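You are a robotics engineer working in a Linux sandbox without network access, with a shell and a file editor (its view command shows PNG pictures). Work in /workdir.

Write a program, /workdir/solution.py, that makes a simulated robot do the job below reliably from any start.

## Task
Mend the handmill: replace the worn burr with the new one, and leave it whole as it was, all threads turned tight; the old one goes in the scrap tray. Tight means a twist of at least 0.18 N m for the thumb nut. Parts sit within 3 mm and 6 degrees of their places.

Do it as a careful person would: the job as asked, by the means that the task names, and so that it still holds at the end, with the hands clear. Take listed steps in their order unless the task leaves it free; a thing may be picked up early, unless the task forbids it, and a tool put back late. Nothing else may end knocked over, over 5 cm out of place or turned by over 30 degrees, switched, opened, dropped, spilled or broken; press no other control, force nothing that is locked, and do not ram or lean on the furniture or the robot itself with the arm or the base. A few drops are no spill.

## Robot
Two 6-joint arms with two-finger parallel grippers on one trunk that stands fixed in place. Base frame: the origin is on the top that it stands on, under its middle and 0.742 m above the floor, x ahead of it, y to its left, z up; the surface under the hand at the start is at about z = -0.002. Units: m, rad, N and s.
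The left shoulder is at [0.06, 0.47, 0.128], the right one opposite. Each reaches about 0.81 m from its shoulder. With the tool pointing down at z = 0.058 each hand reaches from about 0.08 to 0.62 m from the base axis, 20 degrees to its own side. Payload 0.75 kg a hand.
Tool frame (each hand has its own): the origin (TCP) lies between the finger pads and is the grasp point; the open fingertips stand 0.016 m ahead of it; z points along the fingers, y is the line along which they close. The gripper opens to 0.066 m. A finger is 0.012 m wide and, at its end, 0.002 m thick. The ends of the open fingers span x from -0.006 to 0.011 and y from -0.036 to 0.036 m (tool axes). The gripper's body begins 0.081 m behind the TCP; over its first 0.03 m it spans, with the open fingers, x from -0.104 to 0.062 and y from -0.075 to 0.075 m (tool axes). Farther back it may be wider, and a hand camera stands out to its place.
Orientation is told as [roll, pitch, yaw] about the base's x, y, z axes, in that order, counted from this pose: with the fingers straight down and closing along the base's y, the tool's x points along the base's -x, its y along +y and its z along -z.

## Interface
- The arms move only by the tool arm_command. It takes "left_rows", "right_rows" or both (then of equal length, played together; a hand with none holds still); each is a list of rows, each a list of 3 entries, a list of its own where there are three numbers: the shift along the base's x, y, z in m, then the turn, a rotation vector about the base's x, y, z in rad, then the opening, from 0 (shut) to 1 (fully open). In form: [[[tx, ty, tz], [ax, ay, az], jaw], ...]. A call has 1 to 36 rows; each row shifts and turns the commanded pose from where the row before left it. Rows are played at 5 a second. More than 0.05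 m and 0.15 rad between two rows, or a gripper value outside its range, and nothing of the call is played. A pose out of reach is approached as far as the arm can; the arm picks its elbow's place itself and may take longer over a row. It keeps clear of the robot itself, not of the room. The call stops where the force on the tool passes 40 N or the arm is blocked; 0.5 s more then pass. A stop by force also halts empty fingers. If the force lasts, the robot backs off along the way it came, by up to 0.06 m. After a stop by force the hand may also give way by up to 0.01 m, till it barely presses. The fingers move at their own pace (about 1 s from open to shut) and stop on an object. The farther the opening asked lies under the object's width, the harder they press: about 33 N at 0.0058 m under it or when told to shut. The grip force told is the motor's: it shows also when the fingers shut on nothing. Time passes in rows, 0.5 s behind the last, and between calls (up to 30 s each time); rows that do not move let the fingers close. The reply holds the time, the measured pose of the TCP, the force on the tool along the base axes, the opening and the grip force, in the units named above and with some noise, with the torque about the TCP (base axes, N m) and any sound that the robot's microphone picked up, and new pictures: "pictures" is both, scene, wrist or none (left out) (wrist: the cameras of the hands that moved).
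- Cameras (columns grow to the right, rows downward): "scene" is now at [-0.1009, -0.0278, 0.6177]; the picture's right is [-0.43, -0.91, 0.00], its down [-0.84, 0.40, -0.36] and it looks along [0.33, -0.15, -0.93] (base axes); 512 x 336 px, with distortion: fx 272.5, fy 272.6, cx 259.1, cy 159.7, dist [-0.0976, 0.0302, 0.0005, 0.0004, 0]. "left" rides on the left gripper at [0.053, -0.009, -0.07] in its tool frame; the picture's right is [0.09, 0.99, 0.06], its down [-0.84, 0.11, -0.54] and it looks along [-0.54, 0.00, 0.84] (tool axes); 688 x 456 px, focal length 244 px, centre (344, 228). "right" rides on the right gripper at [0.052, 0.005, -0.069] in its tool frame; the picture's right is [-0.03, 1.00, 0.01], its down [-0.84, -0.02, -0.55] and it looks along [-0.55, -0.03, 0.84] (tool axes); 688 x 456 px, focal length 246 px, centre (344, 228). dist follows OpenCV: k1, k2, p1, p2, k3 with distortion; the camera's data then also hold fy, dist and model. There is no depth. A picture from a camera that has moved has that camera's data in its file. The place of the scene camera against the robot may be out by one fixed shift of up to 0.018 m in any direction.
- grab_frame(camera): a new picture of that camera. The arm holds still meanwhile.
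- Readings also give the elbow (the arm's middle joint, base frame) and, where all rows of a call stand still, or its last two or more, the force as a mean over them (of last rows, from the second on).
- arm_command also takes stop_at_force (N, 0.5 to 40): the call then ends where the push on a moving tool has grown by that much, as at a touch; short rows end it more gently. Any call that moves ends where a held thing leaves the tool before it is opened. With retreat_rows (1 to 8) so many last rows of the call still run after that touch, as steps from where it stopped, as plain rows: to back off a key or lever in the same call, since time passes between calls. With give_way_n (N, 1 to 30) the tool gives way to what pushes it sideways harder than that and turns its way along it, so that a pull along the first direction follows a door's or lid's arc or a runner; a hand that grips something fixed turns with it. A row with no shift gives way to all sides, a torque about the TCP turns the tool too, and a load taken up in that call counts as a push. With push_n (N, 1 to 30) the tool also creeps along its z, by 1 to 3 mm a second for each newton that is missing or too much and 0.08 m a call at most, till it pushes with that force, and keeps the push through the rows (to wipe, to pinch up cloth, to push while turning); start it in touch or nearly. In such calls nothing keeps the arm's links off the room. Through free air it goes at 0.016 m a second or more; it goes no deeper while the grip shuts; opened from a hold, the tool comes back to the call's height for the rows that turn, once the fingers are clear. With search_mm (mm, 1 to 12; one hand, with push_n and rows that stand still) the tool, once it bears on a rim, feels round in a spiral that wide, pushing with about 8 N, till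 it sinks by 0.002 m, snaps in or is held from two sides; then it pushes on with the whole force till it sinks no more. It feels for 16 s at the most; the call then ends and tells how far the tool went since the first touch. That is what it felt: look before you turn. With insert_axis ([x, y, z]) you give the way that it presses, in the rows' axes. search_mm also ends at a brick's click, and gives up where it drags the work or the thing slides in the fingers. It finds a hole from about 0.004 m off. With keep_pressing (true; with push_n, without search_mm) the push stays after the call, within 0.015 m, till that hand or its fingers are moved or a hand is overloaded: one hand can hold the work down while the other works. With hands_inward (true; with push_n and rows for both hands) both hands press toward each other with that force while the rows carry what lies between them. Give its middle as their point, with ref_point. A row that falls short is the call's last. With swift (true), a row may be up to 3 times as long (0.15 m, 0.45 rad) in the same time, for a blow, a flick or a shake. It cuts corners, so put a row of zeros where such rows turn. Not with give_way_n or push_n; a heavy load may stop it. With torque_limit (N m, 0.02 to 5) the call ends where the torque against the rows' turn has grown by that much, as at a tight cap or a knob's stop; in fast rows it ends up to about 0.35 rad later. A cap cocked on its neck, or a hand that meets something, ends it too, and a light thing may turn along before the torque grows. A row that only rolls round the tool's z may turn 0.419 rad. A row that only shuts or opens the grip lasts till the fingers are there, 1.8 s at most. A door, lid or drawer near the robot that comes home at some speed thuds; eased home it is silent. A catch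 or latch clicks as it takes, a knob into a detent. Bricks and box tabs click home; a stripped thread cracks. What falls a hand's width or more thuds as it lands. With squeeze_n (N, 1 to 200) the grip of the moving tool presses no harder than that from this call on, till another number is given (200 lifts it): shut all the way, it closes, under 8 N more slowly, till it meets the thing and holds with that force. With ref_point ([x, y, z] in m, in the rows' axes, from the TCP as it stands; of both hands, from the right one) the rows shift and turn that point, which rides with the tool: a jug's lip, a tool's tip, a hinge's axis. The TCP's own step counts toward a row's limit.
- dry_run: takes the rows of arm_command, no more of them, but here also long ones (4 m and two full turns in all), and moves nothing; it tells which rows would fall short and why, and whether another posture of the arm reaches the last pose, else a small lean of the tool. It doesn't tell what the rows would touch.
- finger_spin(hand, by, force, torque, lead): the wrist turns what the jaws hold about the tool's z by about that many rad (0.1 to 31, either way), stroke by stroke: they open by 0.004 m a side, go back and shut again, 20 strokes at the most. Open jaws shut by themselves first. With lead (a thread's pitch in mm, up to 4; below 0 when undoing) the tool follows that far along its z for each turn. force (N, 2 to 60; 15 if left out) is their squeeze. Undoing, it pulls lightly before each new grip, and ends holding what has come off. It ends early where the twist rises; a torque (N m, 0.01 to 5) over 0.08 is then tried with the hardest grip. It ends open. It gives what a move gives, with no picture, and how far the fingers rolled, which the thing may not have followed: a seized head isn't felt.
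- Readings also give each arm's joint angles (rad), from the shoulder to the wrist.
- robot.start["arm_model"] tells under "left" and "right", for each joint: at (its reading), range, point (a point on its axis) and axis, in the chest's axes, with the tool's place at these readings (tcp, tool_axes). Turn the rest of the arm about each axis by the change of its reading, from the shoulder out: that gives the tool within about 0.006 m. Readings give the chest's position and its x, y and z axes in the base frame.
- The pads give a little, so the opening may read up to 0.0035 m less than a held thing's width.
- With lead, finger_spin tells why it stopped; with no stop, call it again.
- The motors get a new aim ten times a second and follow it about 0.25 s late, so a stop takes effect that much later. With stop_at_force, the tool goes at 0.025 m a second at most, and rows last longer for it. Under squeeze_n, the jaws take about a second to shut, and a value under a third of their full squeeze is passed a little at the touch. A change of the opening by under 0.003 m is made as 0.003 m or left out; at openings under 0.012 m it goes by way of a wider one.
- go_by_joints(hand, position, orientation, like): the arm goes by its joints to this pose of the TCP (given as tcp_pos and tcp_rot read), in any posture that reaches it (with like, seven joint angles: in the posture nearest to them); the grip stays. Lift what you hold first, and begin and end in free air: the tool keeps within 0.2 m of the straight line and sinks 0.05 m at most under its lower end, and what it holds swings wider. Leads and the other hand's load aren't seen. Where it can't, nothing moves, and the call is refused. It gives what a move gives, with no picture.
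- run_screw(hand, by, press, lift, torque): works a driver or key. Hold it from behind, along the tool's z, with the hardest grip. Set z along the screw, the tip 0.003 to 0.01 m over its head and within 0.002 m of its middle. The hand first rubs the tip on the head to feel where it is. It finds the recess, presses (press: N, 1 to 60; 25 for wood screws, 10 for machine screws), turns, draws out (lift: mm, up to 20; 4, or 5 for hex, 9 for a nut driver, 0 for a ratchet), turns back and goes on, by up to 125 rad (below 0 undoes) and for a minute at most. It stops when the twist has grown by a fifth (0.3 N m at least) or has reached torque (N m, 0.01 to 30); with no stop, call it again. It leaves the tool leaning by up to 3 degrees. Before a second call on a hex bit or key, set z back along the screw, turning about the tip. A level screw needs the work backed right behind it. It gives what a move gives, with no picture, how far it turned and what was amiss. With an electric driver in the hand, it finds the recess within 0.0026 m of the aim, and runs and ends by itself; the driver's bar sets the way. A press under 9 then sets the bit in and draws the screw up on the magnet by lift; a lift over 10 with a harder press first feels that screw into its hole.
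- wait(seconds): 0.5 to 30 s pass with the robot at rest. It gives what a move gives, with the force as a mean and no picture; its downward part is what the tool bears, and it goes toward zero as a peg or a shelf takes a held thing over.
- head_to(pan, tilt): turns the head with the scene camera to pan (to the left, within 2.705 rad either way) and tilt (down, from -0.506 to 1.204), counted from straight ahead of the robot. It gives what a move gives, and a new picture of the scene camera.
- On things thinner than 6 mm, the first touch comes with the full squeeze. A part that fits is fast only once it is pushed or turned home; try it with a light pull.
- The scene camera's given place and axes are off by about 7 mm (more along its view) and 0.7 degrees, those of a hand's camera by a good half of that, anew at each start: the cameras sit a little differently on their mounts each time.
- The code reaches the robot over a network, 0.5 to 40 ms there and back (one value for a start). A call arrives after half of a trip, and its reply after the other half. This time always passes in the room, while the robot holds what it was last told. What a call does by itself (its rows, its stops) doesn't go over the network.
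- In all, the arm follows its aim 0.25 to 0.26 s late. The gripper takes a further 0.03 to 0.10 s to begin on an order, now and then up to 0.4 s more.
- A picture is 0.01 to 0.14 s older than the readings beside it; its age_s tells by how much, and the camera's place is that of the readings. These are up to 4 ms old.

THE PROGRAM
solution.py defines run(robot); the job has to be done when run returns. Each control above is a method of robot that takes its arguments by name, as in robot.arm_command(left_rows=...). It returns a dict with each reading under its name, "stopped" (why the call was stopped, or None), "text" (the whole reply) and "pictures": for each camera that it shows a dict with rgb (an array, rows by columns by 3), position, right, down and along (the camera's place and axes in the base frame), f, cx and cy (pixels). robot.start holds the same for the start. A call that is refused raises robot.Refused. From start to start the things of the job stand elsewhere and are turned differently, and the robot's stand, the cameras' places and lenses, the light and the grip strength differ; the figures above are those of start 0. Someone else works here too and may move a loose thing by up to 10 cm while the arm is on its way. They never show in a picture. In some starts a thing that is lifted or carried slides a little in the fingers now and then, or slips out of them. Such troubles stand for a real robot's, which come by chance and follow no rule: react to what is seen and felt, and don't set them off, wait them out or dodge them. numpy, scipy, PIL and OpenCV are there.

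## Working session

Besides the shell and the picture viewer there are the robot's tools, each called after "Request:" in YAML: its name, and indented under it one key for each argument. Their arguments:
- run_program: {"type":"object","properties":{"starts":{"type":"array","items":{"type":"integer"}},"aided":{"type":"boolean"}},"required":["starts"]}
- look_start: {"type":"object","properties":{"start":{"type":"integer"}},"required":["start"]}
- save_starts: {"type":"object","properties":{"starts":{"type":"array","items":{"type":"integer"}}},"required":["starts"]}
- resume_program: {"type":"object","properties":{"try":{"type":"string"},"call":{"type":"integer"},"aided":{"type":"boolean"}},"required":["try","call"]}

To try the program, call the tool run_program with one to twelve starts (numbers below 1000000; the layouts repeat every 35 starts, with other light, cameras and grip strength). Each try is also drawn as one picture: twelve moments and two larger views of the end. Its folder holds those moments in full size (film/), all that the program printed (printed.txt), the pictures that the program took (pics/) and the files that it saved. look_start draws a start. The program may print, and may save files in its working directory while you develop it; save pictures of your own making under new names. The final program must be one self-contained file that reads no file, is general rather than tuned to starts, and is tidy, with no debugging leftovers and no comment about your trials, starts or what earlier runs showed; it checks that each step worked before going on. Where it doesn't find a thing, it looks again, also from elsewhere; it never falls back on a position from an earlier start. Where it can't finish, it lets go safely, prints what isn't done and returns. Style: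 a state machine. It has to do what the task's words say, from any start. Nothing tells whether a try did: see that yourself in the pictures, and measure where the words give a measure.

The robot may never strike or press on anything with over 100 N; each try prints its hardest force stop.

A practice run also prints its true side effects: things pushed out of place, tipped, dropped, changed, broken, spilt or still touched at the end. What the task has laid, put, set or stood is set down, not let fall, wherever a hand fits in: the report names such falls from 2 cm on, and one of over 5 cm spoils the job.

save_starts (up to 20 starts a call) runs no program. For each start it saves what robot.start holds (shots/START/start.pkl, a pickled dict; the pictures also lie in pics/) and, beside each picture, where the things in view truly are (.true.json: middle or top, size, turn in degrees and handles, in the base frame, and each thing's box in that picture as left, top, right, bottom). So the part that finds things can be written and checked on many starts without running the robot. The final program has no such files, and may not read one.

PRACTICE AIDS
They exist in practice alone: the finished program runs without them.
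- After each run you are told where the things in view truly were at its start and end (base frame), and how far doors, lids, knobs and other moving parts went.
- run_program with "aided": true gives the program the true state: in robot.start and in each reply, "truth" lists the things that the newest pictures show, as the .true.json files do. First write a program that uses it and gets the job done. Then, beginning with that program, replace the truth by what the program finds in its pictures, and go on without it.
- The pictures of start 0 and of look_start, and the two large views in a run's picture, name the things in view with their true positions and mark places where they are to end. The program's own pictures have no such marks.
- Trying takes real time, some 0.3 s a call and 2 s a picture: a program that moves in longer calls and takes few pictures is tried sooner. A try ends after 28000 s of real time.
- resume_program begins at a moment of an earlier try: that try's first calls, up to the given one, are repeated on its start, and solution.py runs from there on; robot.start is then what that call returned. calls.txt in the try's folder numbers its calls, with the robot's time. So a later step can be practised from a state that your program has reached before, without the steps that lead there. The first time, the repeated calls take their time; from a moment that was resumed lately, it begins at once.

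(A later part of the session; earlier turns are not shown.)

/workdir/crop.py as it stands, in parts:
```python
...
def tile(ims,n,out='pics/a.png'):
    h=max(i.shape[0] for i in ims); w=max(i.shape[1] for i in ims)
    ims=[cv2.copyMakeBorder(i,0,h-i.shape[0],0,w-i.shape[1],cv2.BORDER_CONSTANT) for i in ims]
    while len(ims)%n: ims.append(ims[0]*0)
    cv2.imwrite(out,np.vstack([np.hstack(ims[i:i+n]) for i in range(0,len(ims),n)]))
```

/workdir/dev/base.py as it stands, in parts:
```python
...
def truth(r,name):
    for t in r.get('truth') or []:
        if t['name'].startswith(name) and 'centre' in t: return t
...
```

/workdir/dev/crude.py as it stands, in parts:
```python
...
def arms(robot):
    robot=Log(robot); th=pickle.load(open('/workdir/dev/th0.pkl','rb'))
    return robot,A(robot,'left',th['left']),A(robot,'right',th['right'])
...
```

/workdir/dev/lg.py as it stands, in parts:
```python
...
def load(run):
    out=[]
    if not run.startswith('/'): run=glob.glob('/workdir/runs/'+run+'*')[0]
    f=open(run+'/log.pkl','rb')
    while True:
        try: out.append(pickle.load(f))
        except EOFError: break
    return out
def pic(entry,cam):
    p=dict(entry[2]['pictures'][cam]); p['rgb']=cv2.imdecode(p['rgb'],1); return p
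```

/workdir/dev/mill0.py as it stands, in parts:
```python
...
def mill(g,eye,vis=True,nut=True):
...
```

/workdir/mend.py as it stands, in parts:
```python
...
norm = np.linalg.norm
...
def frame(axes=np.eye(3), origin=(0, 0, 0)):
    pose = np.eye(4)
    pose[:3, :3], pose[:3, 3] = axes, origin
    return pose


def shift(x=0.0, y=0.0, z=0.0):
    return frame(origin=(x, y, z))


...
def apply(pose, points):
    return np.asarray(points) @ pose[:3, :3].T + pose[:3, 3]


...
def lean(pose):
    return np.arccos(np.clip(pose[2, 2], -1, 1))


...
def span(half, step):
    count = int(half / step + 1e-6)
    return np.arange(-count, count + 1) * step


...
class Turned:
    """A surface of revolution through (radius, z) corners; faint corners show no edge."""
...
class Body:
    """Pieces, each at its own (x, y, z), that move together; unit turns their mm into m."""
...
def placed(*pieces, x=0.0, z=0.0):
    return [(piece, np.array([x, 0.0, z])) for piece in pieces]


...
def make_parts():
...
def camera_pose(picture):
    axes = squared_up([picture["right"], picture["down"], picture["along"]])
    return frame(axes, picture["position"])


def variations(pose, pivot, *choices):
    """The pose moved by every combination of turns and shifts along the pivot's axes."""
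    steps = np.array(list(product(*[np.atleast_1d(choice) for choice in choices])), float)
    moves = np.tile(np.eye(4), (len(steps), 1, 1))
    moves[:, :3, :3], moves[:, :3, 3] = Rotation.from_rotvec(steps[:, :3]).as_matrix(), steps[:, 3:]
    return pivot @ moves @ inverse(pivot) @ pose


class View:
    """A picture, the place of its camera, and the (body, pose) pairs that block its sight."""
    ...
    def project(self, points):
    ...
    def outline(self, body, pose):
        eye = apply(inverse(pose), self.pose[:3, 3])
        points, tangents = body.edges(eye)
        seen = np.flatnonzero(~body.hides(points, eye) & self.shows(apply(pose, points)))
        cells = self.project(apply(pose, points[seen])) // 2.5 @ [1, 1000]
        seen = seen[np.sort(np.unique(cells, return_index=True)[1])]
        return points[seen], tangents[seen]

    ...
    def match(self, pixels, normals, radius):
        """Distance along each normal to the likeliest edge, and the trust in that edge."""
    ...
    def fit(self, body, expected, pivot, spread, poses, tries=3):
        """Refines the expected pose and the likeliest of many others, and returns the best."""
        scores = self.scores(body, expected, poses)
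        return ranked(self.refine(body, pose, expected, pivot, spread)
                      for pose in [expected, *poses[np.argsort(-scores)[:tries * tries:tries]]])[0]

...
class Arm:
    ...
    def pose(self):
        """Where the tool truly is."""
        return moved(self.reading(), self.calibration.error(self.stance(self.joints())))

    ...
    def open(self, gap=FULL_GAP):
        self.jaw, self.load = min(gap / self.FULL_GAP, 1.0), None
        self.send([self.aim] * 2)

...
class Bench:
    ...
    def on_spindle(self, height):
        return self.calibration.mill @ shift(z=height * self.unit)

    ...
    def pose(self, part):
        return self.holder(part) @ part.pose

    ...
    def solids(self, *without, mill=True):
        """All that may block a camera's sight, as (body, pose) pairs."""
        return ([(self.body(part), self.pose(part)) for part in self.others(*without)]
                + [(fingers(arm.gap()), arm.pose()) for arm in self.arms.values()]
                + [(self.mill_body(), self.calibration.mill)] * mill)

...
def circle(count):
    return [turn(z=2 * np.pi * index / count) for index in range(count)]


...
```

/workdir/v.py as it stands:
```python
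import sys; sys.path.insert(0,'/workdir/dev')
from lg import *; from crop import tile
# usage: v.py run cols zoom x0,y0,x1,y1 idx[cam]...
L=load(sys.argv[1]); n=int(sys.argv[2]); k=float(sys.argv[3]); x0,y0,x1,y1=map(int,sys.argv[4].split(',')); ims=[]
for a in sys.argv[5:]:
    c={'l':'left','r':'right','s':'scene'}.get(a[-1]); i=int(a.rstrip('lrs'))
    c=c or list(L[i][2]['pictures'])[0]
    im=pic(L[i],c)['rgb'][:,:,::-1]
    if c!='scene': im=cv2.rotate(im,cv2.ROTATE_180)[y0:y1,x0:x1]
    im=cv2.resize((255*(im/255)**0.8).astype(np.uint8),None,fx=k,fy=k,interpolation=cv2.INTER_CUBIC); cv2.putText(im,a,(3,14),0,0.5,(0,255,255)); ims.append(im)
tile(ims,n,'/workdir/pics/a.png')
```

View /workdir/runs/021_start5/film.png

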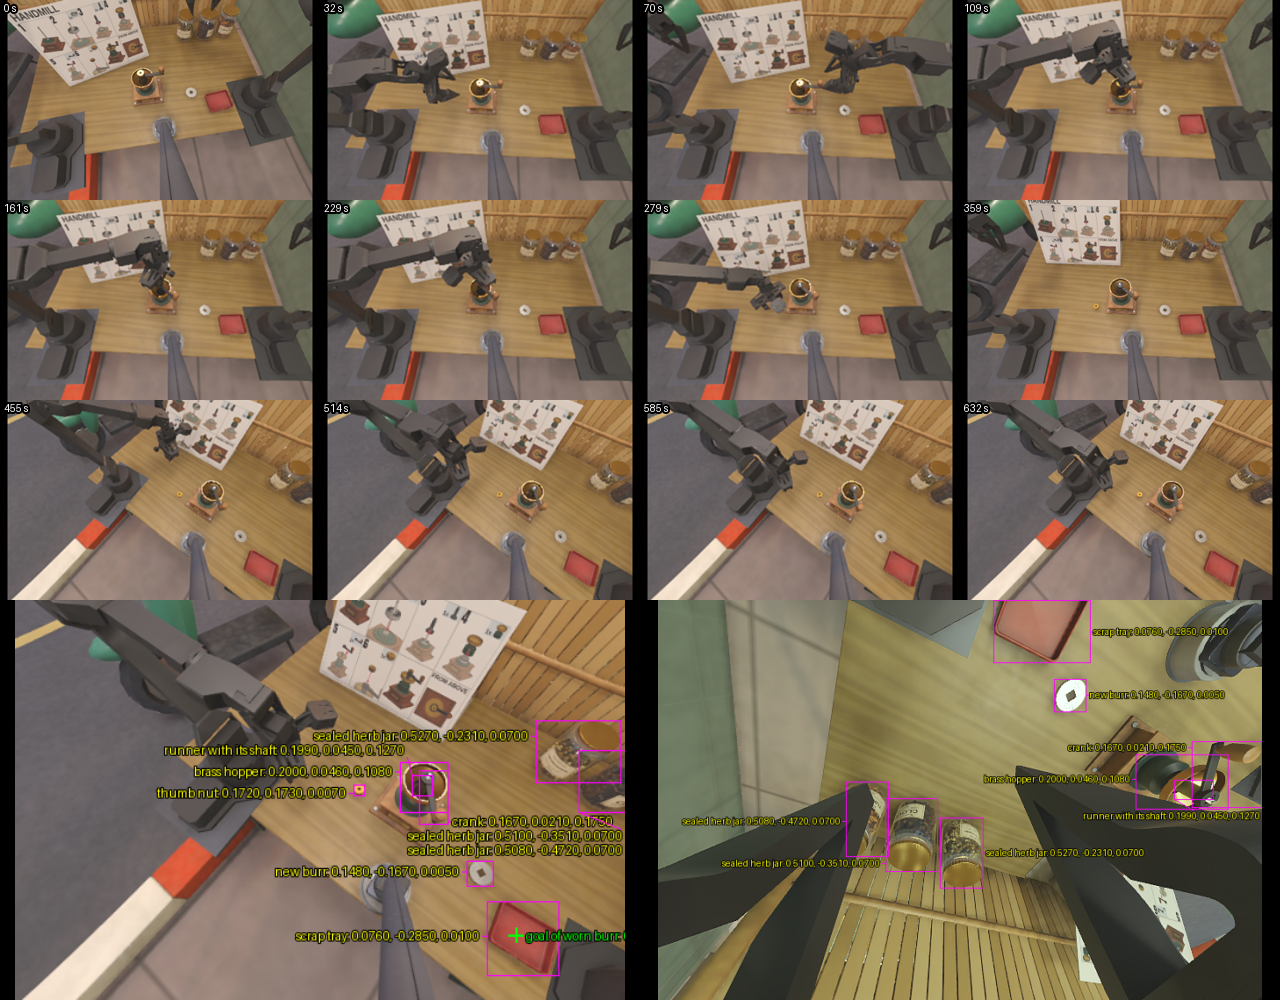

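```bash
cd /workdir && cat dev/lg.py; sed -n 1,60p dev/base.py | cut -c1-200; cat > /tmp/q.py <<'E'
import sys; sys.path.insert(0,'/workdir/dev')
from lg import *
from base import truth
L=load('021_start5')
for i,c in enumerate(L[:135]):
    r=c[2]
    if r.get('truth'):
        print(i,[(n,t['centre'],t['yaw'],t['tilt']) for n in('crank','runner','thumb','worn') for t in [truth(r,n)] if t])
E
python3 /tmp/q.py | cut -c1-250 | tail -14
```

```text
import pickle,cv2,numpy as np,glob
def load(run):
    out=[]
    if not run.startswith('/'): run=glob.glob('/workdir/runs/'+run+'*')[0]
    f=open(run+'/log.pkl','rb')
    while True:
        try: out.append(pickle.load(f))
        except EOFError: break
    return out
def pic(entry,cam):
    p=dict(entry[2]['pictures'][cam]); p['rgb']=cv2.imdecode(p['rgb'],1); return p
import numpy as np, cv2, pickle, time, os
from scipy.spatial.transform import Rotation as Rot
R0=np.diag([-1.,1,-1])
def rotm(rpy): return Rot.from_euler('xyz',rpy).as_matrix()@R0
def rpy(R): return Rot.from_matrix(R@R0.T).as_euler('xyz')
np.set_printoptions(precision=4,suppress=True,linewidth=160)
class Log:
    def __init__(s,robot):
        s._r=robot; s.start=robot.start; s.Refused=robot.Refused; s.n=0; s.last=robot.start
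        s.f=open('log.pkl','wb'); s._put('start',{},robot.start)
    def _put(s,name,kw,r):
        q=dict(r); q['pictures']={c:{k:(cv2.imencode('.png',v)[1] if k=='rgb' else v) for k,v in p.items()} for c,p in (r.get('pictures') or {}).items()}
        pickle.dump((name,kw,q),s.f); s.f.flush()
    def __getattr__(s,name):
        def call(**kw):
            r=getattr(s._r,name)(**kw); s.n+=1; s._put(name,kw,r)
            if 'left_tcp_pos' in r: s.last=r
            return r
        return call
def pose(r,hand): return np.array(r[hand+'_tcp_pos']),rotm(r[hand+'_tcp_rot'])
def extra(r):
    return [l for l in r['text'].split('\n') if not l.startswith(('left_','right_','chest','head pan','clock','left joints','right joints'))]
class Arm:
    def __init__(s,robot,hand):
        s.r=robot; s.h=hand; s.p,s.R=pose(robot.last,hand); s.jaw=1.0 if robot.last[hand+'_grasp_force']<3 else 0.0
    def sync(s): s.p,s.R=pose(s.r.last,s.h)
    def show(s,r,tag=''):
        p,R=pose(r,s.h)
        print(s.r.n,tag,s.h[0],'p',p,'err',np.round((p-s.p)*1000,1),np.round(np.degrees(Rot.from_matrix(R@s.R.T).as_rotvec()),1),'F',r[s.h+'_ft_force'],r[s.h+'_moment'],'gap',r[s.h+'_finger_gap'],r[s.
    def move(s,p=None,R=None,jaw=None,pic=None,step=0.03,hold=0,tag='',**kw):
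        p=s.p if p is None else np.array(p,float); R=s.R if R is None else R
        if jaw is not None: s.jaw=jaw
        d=p-s.p; w=Rot.from_matrix(R@s.R.T).as_rotvec()
        n=min(36-hold,int(max(np.linalg.norm(d)/step,np.linalg.norm(w)/0.12))+1)
        rows=[[list(d/n),list(w/n),s.jaw]]*n+[[[0,0,0],[0,0,0],s.jaw]]*hold
        if pic: kw['pictures']=pic
        r=s.r.arm_command(**{s.h+'_rows':rows},**kw)
        s.p,s.R=p,R
        s.show(r,tag)
        return r
def truth(r,name):
    for t in r.get('truth') or []:
        if t['name'].startswith(name) and 'centre' in t: return t
def ptruth(r,*names):
    for n in names:
        t=truth(r,n)
        if t: print('    T',n,t['centre'],t['yaw'],t['tilt'],t['foot_top_z'])
121 [('crank', [0.173, 0.015, 0.175], -132.0, 6), ('runner', [0.2, 0.045, 0.127], -132.0, 0), ('thumb', [0.174, 0.171, 0.023], 118.0, 3)]
122 [('crank', [0.173, 0.015, 0.175], -132.0, 6), ('runner', [0.2, 0.045, 0.127], -132.0, 0), ('thumb', [0.173, 0.173, 0.021], 118.0, 3)]
123 [('crank', [0.173, 0.015, 0.175], -132.0, 6), ('runner', [0.2, 0.045, 0.127], -132.0, 0), ('thumb', [0.173, 0.173, 0.009], 119.0, 3)]
124 [('crank', [0.173, 0.015, 0.175], -132.0, 6), ('runner', [0.2, 0.045, 0.127], -132.0, 0), ('thumb', [0.173, 0.173, 0.009], 119.0, 3)]
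125 [('crank', [0.173, 0.015, 0.175], -132.0, 6), ('runner', [0.2, 0.045, 0.127], -132.0, 0), ('thumb', [0.173, 0.173, 0.009], 119.0, 3)]
126 [('crank', [0.173, 0.015, 0.175], -132.0, 6), ('runner', [0.2, 0.045, 0.127], -132.0, 0), ('thumb', [0.172, 0.173, 0.007], 118.0, 0)]
127 [('crank', [0.173, 0.015, 0.175], -132.0, 6), ('runner', [0.2, 0.045, 0.127], -132.0, 0), ('thumb', [0.172, 0.173, 0.007], 118.0, 0)]
128 [('crank', [0.173, 0.015, 0.175], -132.0, 6), ('runner', [0.2, 0.045, 0.127], -132.0, 0), ('thumb', [0.172, 0.173, 0.007], 118.0, 0)]
129 [('crank', [0.173, 0.015, 0.175], -132.0, 6), ('runner', [0.2, 0.045, 0.127], -132.0, 0), ('thumb', [0.172, 0.173, 0.007], 118.0, 0)]
130 [('crank', [0.173, 0.015, 0.175], -132.0, 6), ('runner', [0.2, 0.045, 0.127], -132.0, 0), ('thumb', [0.172, 0.173, 0.007], 118.0, 0)]
131 [('crank', [0.173, 0.015, 0.175], -132.0, 6), ('runner', [0.2, 0.045, 0.127], -132.0, 0), ('thumb', [0.172, 0.173, 0.007], 118.0, 0)]
132 [('crank', [0.173, 0.015, 0.175], -132.0, 6), ('runner', [0.2, 0.045, 0.127], -132.0, 0)]
133 [('crank', [0.173, 0.015, 0.175], -132.0, 6), ('runner', [0.2, 0.045, 0.127], -132.0, 0)]
134 [('crank', [0.173, 0.015, 0.175], -132.0, 6), ('runner', [0.2, 0.045, 0.127], -132.0, 0)]
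```

```bash
cd /workdir && python3 v.py 021_start5 2 1 0,0,688,456 40 60 88 106
```

```text
(no output)
```

View /workdir/pics/a.png

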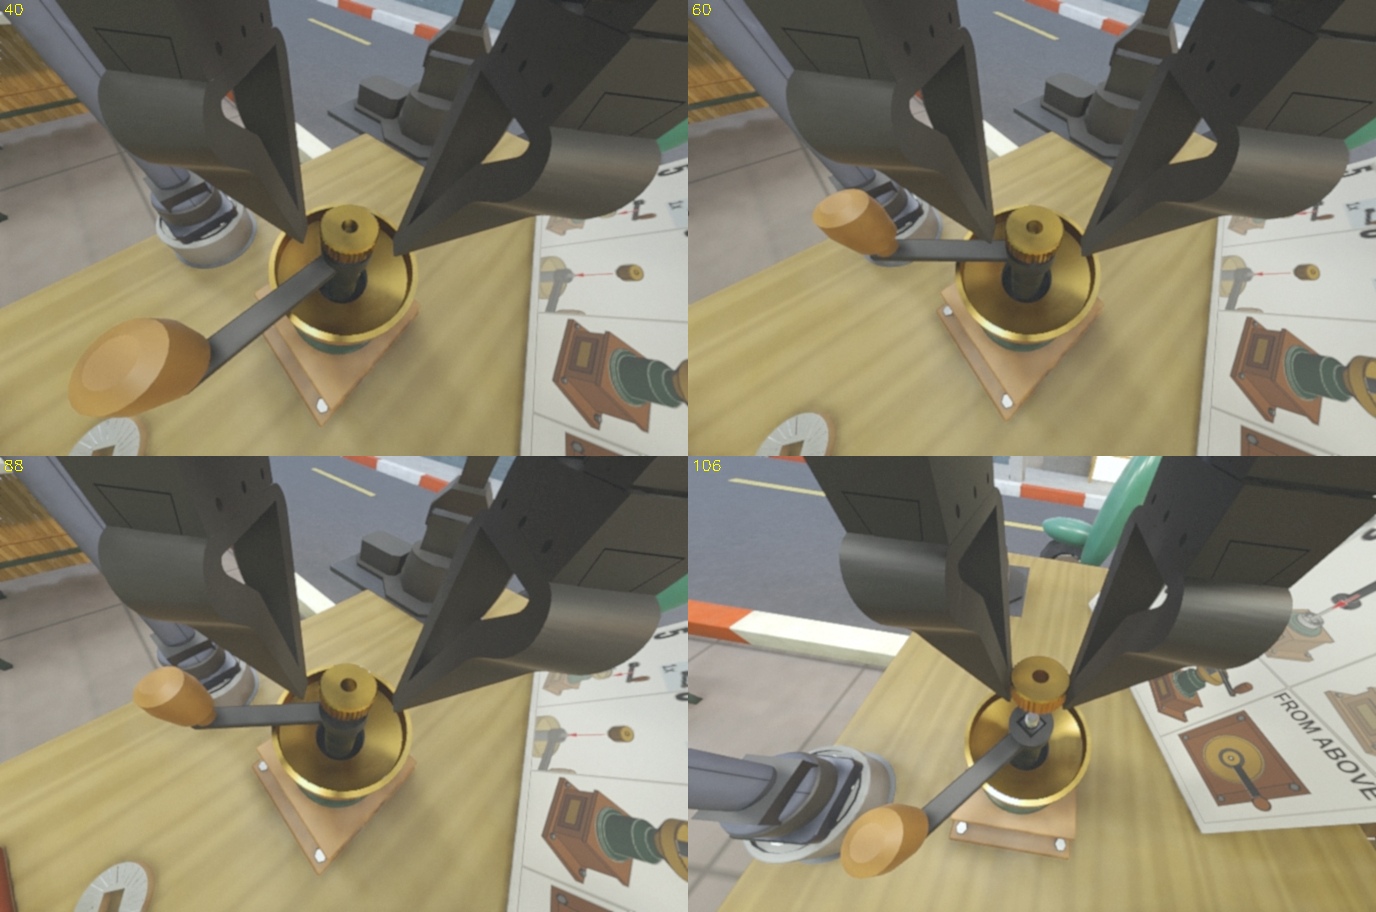

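```bash
cd /workdir && cat > tr.py <<'E'
import sys; sys.path.insert(0,'/workdir/dev')
from lg import *
from base import truth
# usage: tr.py run from to name...   prints truth where it changes
L=load(sys.argv[1]); last=None
for i in range(int(sys.argv[2]),min(int(sys.argv[3]),len(L))):
    r=L[i][2]
    s=[(n,[round(x*1e3) for x in t['centre']],t['yaw'],t['tilt']) for n in sys.argv[4:] for t in [truth(r,n)] if t]
    if s and s!=last: print(i,L[i][0][:4],s); last=s
E
python3 tr.py 021_start5 0 400 crank runner | cut -c1-200; python3 - <<'E'
import sys; sys.path.insert(0,'/workdir/dev')
from lg import *
L=load('021_start5')
for i in range(40,56):
    r=L[i][2]
    if 'left_tcp_pos' in r: print(i,r['left_tcp_pos'],r['left_tcp_rot'],r['left_finger_gap'],r['left_ft_force'],r['left_moment'])
E
cat runs/021_start5/printed.txt | head
```

```text
0 star [('crank', [197, 7, 179], -94.0, 0), ('runner', [200, 46, 127], -94.0, 0)]
45 arm_ [('crank', [197, 7, 178], -94.0, 0), ('runner', [200, 46, 127], -94.0, 0)]
46 arm_ [('crank', [163, 34, 180], -162.0, 1), ('runner', [199, 46, 127], -165.0, 0)]
47 arm_ [('crank', [171, 19, 180], -137.0, 1), ('runner', [199, 46, 127], -140.0, 0)]
53 arm_ [('crank', [172, 19, 180], -136.0, 1), ('runner', [199, 46, 127], -139.0, 0)]
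54 arm_ [('crank', [171, 18, 177], -136.0, 3), ('runner', [199, 46, 127], -137.0, 0)]
63 arm_ [('crank', [170, 18, 175], -137.0, 6), ('runner', [199, 46, 127], -137.0, 0)]
64 arm_ [('crank', [173, 15, 175], -133.0, 7), ('runner', [200, 45, 127], -133.0, 0)]
65 arm_ [('crank', [173, 15, 176], -132.0, 6), ('runner', [200, 45, 127], -132.0, 0)]
67 arm_ [('crank', [173, 15, 175], -132.0, 6), ('runner', [200, 45, 127], -132.0, 0)]
231 arm_ [('crank', [167, 21, 175], -141.0, 7), ('runner', [199, 45, 127], -141.0, 0)]
41 [0.1989, 0.0469, 0.1855] [-0.014, 0.01, 2.21] 0.0461 [-0.9, 3.0, -1.5] [0.04, 0.03, 0.05]
42 [0.1984, 0.0469, 0.1855] [-0.016, 0.009, 2.208] 0.0461 [-1.7, 5.3, -2.8] [-0.05, -0.01, 0.01]
43 [0.1987, 0.0454, 0.1879] [-0.014, 0.012, 2.208] 0.0461 [-1.5, 7.0, -2.5] [-0.06, 0.01, -0.01]
44 [0.1987, 0.0439, 0.1878] [-0.009, 0.018, 2.209] 0.0461 [0.2, 0.7, 1.5] [0.05, -0.02, 0.04]
45 [0.1996, 0.0448, 0.1868] [-0.014, 0.014, 2.21] 0.0266 [0.5, 0.1, 1.5] [0.1, -0.06, 0.02]
46 [0.2002, 0.0446, 0.1873] [-0.028, -0.012, 1.08] 0.0262 [-1.0, 4.1, 1.5] [-0.03, -0.17, -0.14]
47 [0.1999, 0.0447, 0.1873] [-0.028, 0.0, 1.515] 0.0262 [-1.8, 3.0, 1.5] [0.01, -0.21, -0.11]
48 [0.1999, 0.0446, 0.1875] [-0.028, -0.011, 1.517] 0.0262 [1.0, 2.0, -20.3] [-0.19, 0.03, 0.05]
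49 [0.1999, 0.0447, 0.1874] [-0.03, -0.005, 1.517] 0.0262 [0.8, -4.9, 1.9] [0.22, 0.21, 0.0]
50 [0.201, 0.0441, 0.1874] [-0.035, -0.002, 1.516] 0.0454 [1.8, -4.7, 0.4] [0.03, 0.04, 0.01]
51 [0.2001, 0.0472, 0.19] [-0.014, 0.024, 2.212] 0.0454 [-1.6, 5.5, -2.9] [-0.07, -0.02, 0.02]
52 [0.1993, 0.046, 0.1861] [-0.014, 0.01, 2.205] 0.0454 [-1.1, 6.8, -1.9] [-0.03, -0.04, 0.03]
53 [0.199, 0.0456, 0.1862] [-0.014, 0.003, 2.205] 0.0269 [-0.9, 3.4, 0.1] [0.05, 0.05, 0.0]
54 [0.2008, 0.0456, 0.1865] [-0.032, -0.025, 1.082] 0.0269 [-2.5, 7.2, -0.1] [-0.13, -0.22, -0.11]
55 [0.2001, 0.0457, 0.1866] [-0.035, -0.011, 1.51] 0.0269 [-1.4, 4.2, -0.2] [-0.04, -0.16, -0.08]
Trouble: the left arm was held up: stopped in row 4 (left hand): the force on the tool passed its limit at 51 N (the readings are from after the stop); the commanded pose is now the measured one.
Trouble: the crank is not where it was.
Trouble: the crank is not to be seen.
Trouble: the crank is not to be seen.
Trouble: the crank is not to be seen.
Trouble: the crank is not to be seen.
Trouble: the crank is not to be seen.
Trouble: the crank is not to be seen.
Not done: the crank is not found and should go on the table.
Not done: the hopper is on the mill and should go on the table.
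```

```bash
cd /workdir && cut -c1-170 runs/021_start0/trace.txt | grep -v "stops so far" | sed -n '/APPROACH runner/,/^[0-9]* RECOVER worn/p' | head -70
```

```text
171 APPROACH runner clock 356.7 cpu 47 wall 325
175    mill r q0.63 raw [-6.   7.1  1.8  1.2  0.5  0.4] took [-4.   3.7  0.7  0.8  0.4  0.3] unit 0.994 yaw -93.7 [200.8  30.2  -3.5]
175    runner on the mill q0.64 d [ -3.5   4.3 -23.    0.1   0.9  -1.1] [-0.9  0.1 -1.1] r[-0.2 -0.2 -1.3] ERR [ 0.3  0.  -1.1] yaw -1 tilt 0/0
175 TAKE runner clock 365.5 cpu 48 wall 330
176    settle 1 [ 5.5 -0.9  6.1 -0.8 -0.4  2.2]
178    mill r q0.63 raw [-0.5 12.1  6.2  0.1  0.2 -0.3] took [-1.6  3.1  0.2 -0.4  0.3 -0.5] unit 0.993 yaw -93.7 [200.4  30.3  -2.7]
178    runner on the mill q0.66 d [ 0.2  1.3  8.4 -0.1 -0.2  1. ] [-0.7 -0.  -0.2] r[-0.3 -0.2 -0.8] ERR [ 0.2 -0.2 -0.2] yaw -1 tilt 0/0
179    settle 1 [ 1.8 -0.7 -0.8 -0.4  0.2  0.4]
180    shut 0.0211 33.3
180 LIFT runner clock 372.3 cpu 49 wall 336
181    push [-25.3   5.5  -6.9  -0.2  -0.2 -11.2] F [-0.4 -0.4 -5.9] h 191.7
182    mill r q0.69 raw [ 1.2 -1.2  6.5 -0.6  0.2 -0.7] took [ 0.5 -0.   0.3 -0.2  0.2 -0.2] unit 0.993 yaw -93.7 [200.5  30.3  -2.7]
182    runner in a hand q0.62 d [ 38.  -18.4  17.5   1.    1.3  -0.4] [27.  -0.1 52.1] r[172.   25.5 -17.7] ERR [-0.6  0.2 -0.4] yaw -6 tilt 1/1
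182 PARK runner clock 376.8 cpu 49 wall 342
187    mill r q0.68 raw [  1.7   9.3 -10.9   2.8  -2.8  -0.9] took [-0.1  1.6 -1.2  1.1 -1.5 -0.4] unit 0.993 yaw -93.6 [201.3  30.   -2.9]
187    runner in a hand q0.62 d [-0.5  0.5 13.  -0.1 -0.1  0. ] [27.  -0.1 52. ] r[171.6  25.5 -18.5] ERR [-0.1 -1.3 -0.2] yaw -5 tilt 0/0
188    settle 1 [ 0.7 -0.1 10.5  0.5  0.8 -0.3]
189    push [ 9.6 -2.6  4.6  0.6  2.3  4.5] F [-0.9 -1.8  7. ] h -0.3
189 RELEASE runner clock 391.5 cpu 51 wall 359
190    push [ 2.7 -1.4  0.   0.1  0.3 -0. ] F [ 0.6  1.  -2. ] h -0.3
192 CHECK runner clock 396.2 cpu 51 wall 362
193    mill r q0.69 raw [ 2.2  3.8 -5.   1.  -0.4 -0.3] took [ 1.   0.7 -1.1  0.2  0.1 -0.1] unit 0.993 yaw -93.6 [201.4  30.1  -2.9]
193    runner on the table q0.66 d [-14.4   3.7  89.4   0.1   0.6  -1.1] [ 297.1 -124.1   -4.3] r[ -0.   -0.1 -94.6] ERR [-0.3 -0.  -0.6] yaw -1 tilt 0/0
193 CHOOSE runner clock 396.2 cpu 52 wall 363
193 APPROACH worn burr clock 396.2 cpu 52 wall 363
198    mill r q0.68 raw [ 2.   4.7 14.4 -0.4  0.2  0.9] took [ 0.8  2.9  8.3 -0.5  0.3  0.8] unit 0.993 yaw -93.7 [200.5  30.   -3. ]
198    worn burr on the mill q0.74 d [ 3.2 -0.2 34.3  0.  -0.3 -0.3] [ 0.3  0.  -0.3] r[0.  0.2 2. ] ERR [ 0.  -0.3 -0.2] yaw 0 tilt 0/0
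198 TAKE worn burr clock 405.6 cpu 53 wall 369
200    settle 2 [-4.6  2.5  4.7 -1.4 -0.3 -0.7]
202    mill r q0.69 raw [ 2.   4.1 -3.5 -0.3  0.   0.2] took [ 1.   1.4 -1.3 -0.2  0.   0.1] unit 0.993 yaw -93.7 [200.7  30.1  -2.7]
202    worn burr on the mill q0.71 d [ -1.1  -1.3 -13.5  -0.   -0.1   0.2] [ 0.4  0.  -0.1] r[0.1 0.1 1.2] ERR [-0.  -0.4 -0. ] yaw -0 tilt 0/0
203    settle 1 [ 3.2 -1.7  3.   0.7  0.5  0.8]
204    shut 0.0528 32.7
204 LIFT worn burr clock 412.2 cpu 53 wall 374
205    push [-17.6   9.5  -7.4  -0.4   0.1 -10.8] F [-0.6  0.1 -4. ] h 192.0
206    mill r q0.62 raw [ 1.5  4.7  6.5  0.3  0.3 -1.4] took [-0.6 -0.1  0.3  0.2  0.2 -0.4] unit 0.993 yaw -93.7 [200.7  30.   -2.7]
206    worn burr in a hand q0.71 d [14.4  7.9  7.8  0.6  0.9 -0.2] [ 9.2 -0.2 18.5] r[157.7  32.5 -36.5] ERR [-0.3 -0.1 -0.7] yaw -2 tilt 1/1
206 SCRAP worn burr clock 417.4 cpu 54 wall 380
210    tray False
211    tray [  35.8 -279.     0. ] r[  0.    0.  170.5]
213    tray False
214    tray [  37.8 -294.1    0. ] r[ 0.   0.  81.3]
219    tray False
220    tray [  31.3 -300.5    0. ] r[ 0.   0.  84.6]
223    tray False
223 RECOVER worn burr clock 456.8 cpu 56 wall 421
```

```bash
cd /workdir && python3 v.py 021_start0 2 0.8 0,0,688,456 210 219; python3 tr.py 021_start0 0 1 scrap
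```

```text
0 star [('scrap', [39, -295, 9], -98.0, 0)]
```

View /workdir/pics/a.png

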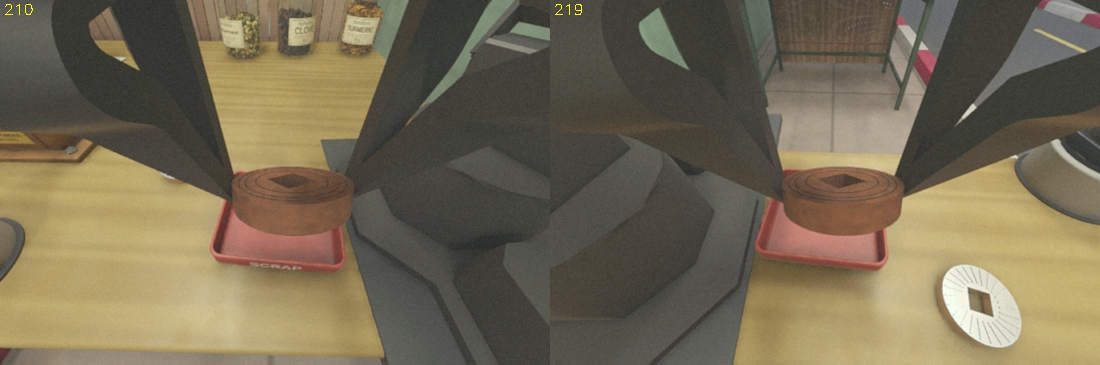

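```bash
cd /workdir && cat > o.py <<'E'
import sys; sys.path.insert(0,'/workdir/dev')
from lg import *; from crop import tile
# usage: o.py run cols size idx:tag ...   (outline overlays; tag '-' prefix = no dots)
run=glob.glob('/workdir/runs/'+sys.argv[1]+'*')[0]; L=load(run); V=[]; f=open(run+'/views.pkl','rb')
while True:
    try: V.append(pickle.load(f))
    except EOFError: break
S=int(sys.argv[3]); ims=[]
for a in sys.argv[4:]:
    i,tag=a.split(':'); i=int(i); v=[x for x in V if x[0]==i and tag.lstrip('-') in x[1]][-1]; px=v[3]
    j=i
    while not L[j][2].get('pictures'): j-=1
    im=pic(L[j],list(L[j][2]['pictures'])[0])['rgb'][:,:,::-1]; c=(px.max(0)+px.min(0))/2; h=(px.max(0)-px.min(0)).max()*0.7; k=S/2/h
    M=np.array([[-k,0,S/2+k*c[0]],[0,-k,S/2+k*c[1]]]); im=cv2.warpAffine((255*(im/255)**0.8).astype(np.uint8),M,(S,S),flags=cv2.INTER_CUBIC)
    for p in (px@M[:,:2].T+M[:,2]) if tag[0]!='-' else []: cv2.circle(im,tuple(np.rint(p*8).astype(int)),10,(255,255,0),-1,cv2.LINE_AA,3)
    cv2.putText(im,f'{a} {v[2]:.2f}',(3,14),0,0.5,(0,255,255)); ims.append(im)
tile(ims,int(sys.argv[2]),'/workdir/pics/a.png')
E
python3 o.py 021_start5 3 400 40:nut 88:nut 106:nut 112:nut 112:-nut 128:nut; python3 - <<'E'
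import sys; sys.path.insert(0,'/workdir/dev')
from lg import *
from base import truth
L=load('021_start5')
for i in (40,88,106,112,128): print(truth(L[i][2],'thumb'))
print(truth(L[0][2],'scrap'))
E
grep -h "scrap" truth_all.txt | head -5
```

```text
{'name': 'thumb nut', 'centre': [0.2, 0.046, 0.176], 'size': [0.028, 0.028, 0.015], 'yaw': -94.0, 'tilt': 0, 'foot_top_z': [0.169, 0.184]}
{'name': 'thumb nut', 'centre': [0.2, 0.046, 0.182], 'size': [0.028, 0.028, 0.015], 'yaw': 66.0, 'tilt': 0, 'foot_top_z': [0.174, 0.189]}
{'name': 'thumb nut', 'centre': [0.2, 0.048, 0.205], 'size': [0.028, 0.028, 0.015], 'yaw': -15.0, 'tilt': 2, 'foot_top_z': [0.197, 0.214]}
{'name': 'thumb nut', 'centre': [0.208, 0.291, 0.039], 'size': [0.028, 0.028, 0.015], 'yaw': -162.0, 'tilt': 3, 'foot_top_z': [0.03, 0.047]}
{'name': 'thumb nut', 'centre': [0.172, 0.173, 0.007], 'size': [0.028, 0.028, 0.015], 'yaw': 118.0, 'tilt': 0, 'foot_top_z': [-0.001, 0.014]}
{'name': 'scrap tray', 'centre': [0.076, -0.285, 0.01], 'size': [0.116, 0.093, 0.021], 'yaw': -89.0, 'tilt': 0, 'foot_top_z': [-0.001, 0.02]}
   scrap tray   [0.039, -0.295, 0.009] [0.114, 0.098, 0.021] -98.0 0 [-0.002, 0.019]
   scrap tray   [0.248, -0.15, 0.008] [0.119, 0.093, 0.021] 95.0 0 [-0.002, 0.018]
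   scrap tray   [0.01, -0.249, 0.007] [0.111, 0.1, 0.021] -86.0 0 [-0.003, 0.018]
   scrap tray   [0.063, -0.291, 0.009] [0.113, 0.092, 0.021] -95.0 0 [-0.001, 0.019]
   scrap tray   [0.243, -0.382, 0.008] [0.117, 0.1, 0.022] 81.0 0 [-0.003, 0.018]
```

View /workdir/pics/a.png

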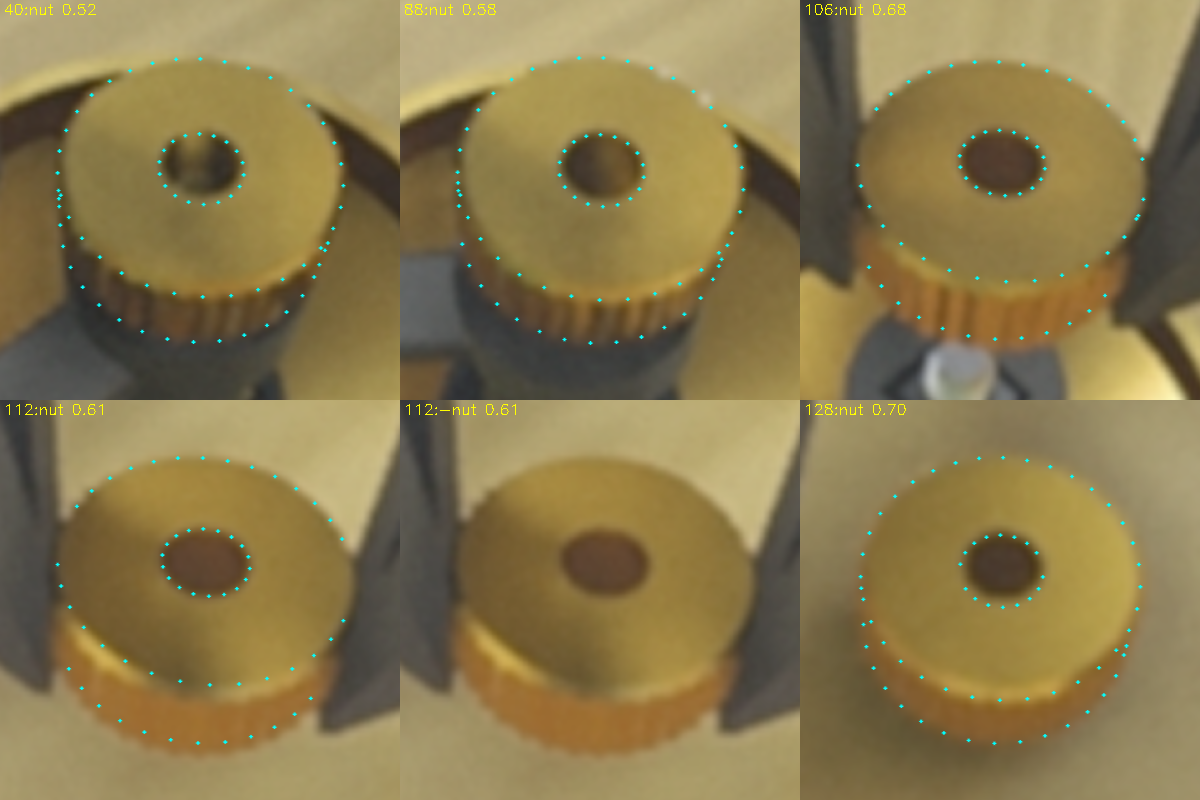

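```bash
cd /workdir && cat > dev/off.py <<'E'
"""offline: at(run,call) -> job with that call's readings, view"""
import sys; sys.path.insert(0,'/workdir/dev'); sys.path.insert(0,'/workdir')
from lg import *; from base import truth
import mend; from mend import *
from functools import cache
np.set_printoptions(precision=1,suppress=True,linewidth=190)
load=cache(load)
@cache
def cks(run):
    f=open(glob.glob('/workdir/runs/'+run+'*')[0]+'/ck.pkl','rb'); out=[]
    while True:
        try: out.append(pickle.load(f))
        except EOFError: return out
def at(run,call,after=True):
    import copy
    L=load(run); c=([c for c in cks(run) if c[0]>=call]+cks(run)[-1:])[0] if after else [c for c in cks(run) if c[0]<call][-1]
    job=copy.deepcopy(c[2]); b=job.bench; j=call
    for p,q in zip(b.parts,make_parts()):
        for k,v in vars(q).items():
            if k not in('landmark','place','pose'): setattr(p,k,v)
    while 'left_tcp_pos' not in L[j][2]: j-=1
    b.link.readings=L[j][2]; view=None
    if L[call][2].get('pictures'):
        side=list(L[call][2]['pictures'])[0]; P=pic(L[call],side)
        view=View(P,b.scene_error@camera_pose(P) if side=='scene' else b.arms[side].pose()@b.arms[side].camera)
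    return job,b,view
E
cat > /tmp/n.py <<'E'
import sys; sys.path.insert(0,'/workdir/dev')
from off import *
import re
from scipy.optimize import least_squares
items=[]
for run in('021_start0','021_start5'):
    for l in open(f'/workdir/runs/{run}/trace.txt'):
        m=re.match(r'(\d+) +thumb nut (on the mill|in a hand|on the table) q.*?\] \[(.*?)\] r',l)
        if m:
            n=int(m[1]); job,b,v=at(run,n); p=np.array(m[3].split(),float)*1e-3
            P={'on the mill':b.on_spindle(174.1),'in a hand':b.arms['left'].pose(),'on the table':frame()}[m[2]]
            v.blockers=b.solids(b.nut); items.append([run,n,m[2],b,v,shift(*apply(P,p)),truth(load(run)[n][2],'thumb'),truth(load(run)[0][2],'brass')])
def model(rh,rt,ro,zc,zb): return placed(Turned((10,0),(10,zb),(ro,zb),(ro,zc),(rt,15.5),(rh,15.5),(0,15.5),faint=(0,1)))
def ev(x,show=False):
    tot=[]
    for run,n,pl,b,v,P,t,h in items:
        body=Body(model(*x),b.unit); s=span(0.003,0.001)
        f=v.fit(body,P,P,[0.01,0.01,0.1,0.005,0.005,0.005],variations(P,P,0,0,0,s,s,s),tries=2)
        pts,tg=v.outline(body,f.pose); px=v.project(apply(f.pose,pts)); nn=(v.project(apply(f.pose,pts+1e-5*tg))-px)@[[0,1],[-1,0]]; nn/=norm(nn,axis=1,keepdims=True)
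        d,tr=v.match(px,nn,1.5); tot.append(np.mean(tr*np.exp(-(d/0.5)**2)))
        if show:
            a=b.calibration.mill[:3,3]-[*h['centre'][:2],h['foot_top_z'][0]-69.5*b.unit]
            print(run[-1],n,pl,f'{f.quality:.2f} {tot[-1]:.2f}',(apply(f.pose,[0,0,7.75*b.unit])-a-t['centre'])*1e3,f'{np.degrees(lean(f.pose)):.1f}/{t["tilt"]}')
    return np.mean(tot)
x=np.array([4.0,13.5,14.4,14.6,5.0]); best=ev(x,True); print(best)
for st in (0.4,0.2,0.1):
    for rep in range(2):
        for i in (0,1,3,4):
            for sg in (1,-1):
                y=x.copy(); y[i]+=sg*st; e=ev(y)
                if e>best: best,x=e,y; break
    print(x,best)
ev(x,True)
E
export OMP_NUM_THREADS=1 OPENBLAS_NUM_THREADS=1; time python3 /tmp/n.py
```

```text
0 38 on the mill 0.74 0.42 [-0.3 -0.1  0.7] 0.0/0
0 41 on the mill 0.81 0.50 [-0.  -0.3  1.2] 0.3/0
0 59 on the mill 0.77 0.44 [ 0.2 -0.3  1.5] 0.1/0
0 86 on the mill 0.77 0.43 [-0.3 -0.4  0.7] 0.1/0
0 101 in a hand 0.73 0.45 [-0.1 -0.7  1.3] 0.5/1
0 106 in a hand 0.71 0.30 [-3.   4.6  1.2] 1.2/4
0 113 on the table 0.77 0.53 [-1.3  1.9  0.3] 0.1/0
5 37 on the mill 0.66 0.35 [ 0.1 -0.1  1.4] 0.1/0
5 40 on the mill 0.60 0.37 [ 0.2 -0.4  1.1] 0.1/0
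5 60 on the mill 0.65 0.38 [-0.2 -0.2  0.8] 0.2/0
5 88 on the mill 0.64 0.38 [-0.3 -0.1 -0.5] 0.1/0
5 106 in a hand 0.65 0.35 [ 0.2  1.5 -0.9] 0.4/2
5 112 in a hand 0.65 0.38 [1.1 0.3 1.4] 0.7/3
5 117 in a hand 0.69 0.47 [1.9 0.7 1.4] 0.4/1
5 120 in a hand 0.69 0.41 [-0.6  5.5  1. ] 0.5/2
5 128 on the table 0.76 0.39 [-0.5  5.1  0.3] 0.1/0
0.40971385782334424
[ 4.  13.5 14.4 14.2  5.4] 0.4242103765127646
[ 4.  13.5 14.4 14.2  5.4] 0.4242103765127646
[ 4.1 13.6 14.4 14.3  5.4] 0.43284254368346176
0 38 on the mill 0.73 0.52 [-0.3  0.   0.7] 0.1/0
0 41 on the mill 0.77 0.48 [-0.  -0.3  1.1] 0.5/0
0 59 on the mill 0.74 0.46 [-0.  -0.2  1.1] 0.2/0
0 86 on the mill 0.76 0.48 [-0.4 -0.2  0.3] 0.2/0
0 101 in a hand 0.75 0.45 [-0.1 -0.6  1.1] 0.6/1
0 106 in a hand 0.77 0.39 [-2.8  4.4  0.9] 1.2/4
0 113 on the table 0.77 0.57 [-1.2  1.8  0.2] 0.1/0
5 37 on the mill 0.64 0.40 [-0.   0.1  1.2] 0.1/0
5 40 on the mill 0.61 0.33 [ 0.1 -0.3  1. ] 0.2/0
5 60 on the mill 0.62 0.37 [-0.2 -0.2  0.7] 0.3/0
5 88 on the mill 0.64 0.38 [-0.4 -0.  -0.6] 0.2/0
5 106 in a hand 0.61 0.31 [ 0.3  1.8 -1.3] 0.4/2
5 112 in a hand 0.65 0.45 [1.  0.4 1.5] 0.4/3
5 117 in a hand 0.69 0.48 [1.8 0.8 1.5] 0.1/1
5 120 in a hand 0.68 0.43 [-0.5  5.5  1.1] 0.2/2
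5 128 on the table 0.76 0.41 [-0.4  5.2  0.5] 0.1/0
real	1m1.212s
user	1m0.554s
sys	0m0.491s
```

```bash
cd /workdir && python3 o.py 021_start5 2 640 120:mill 128:mill
```

```text
(no output)
```

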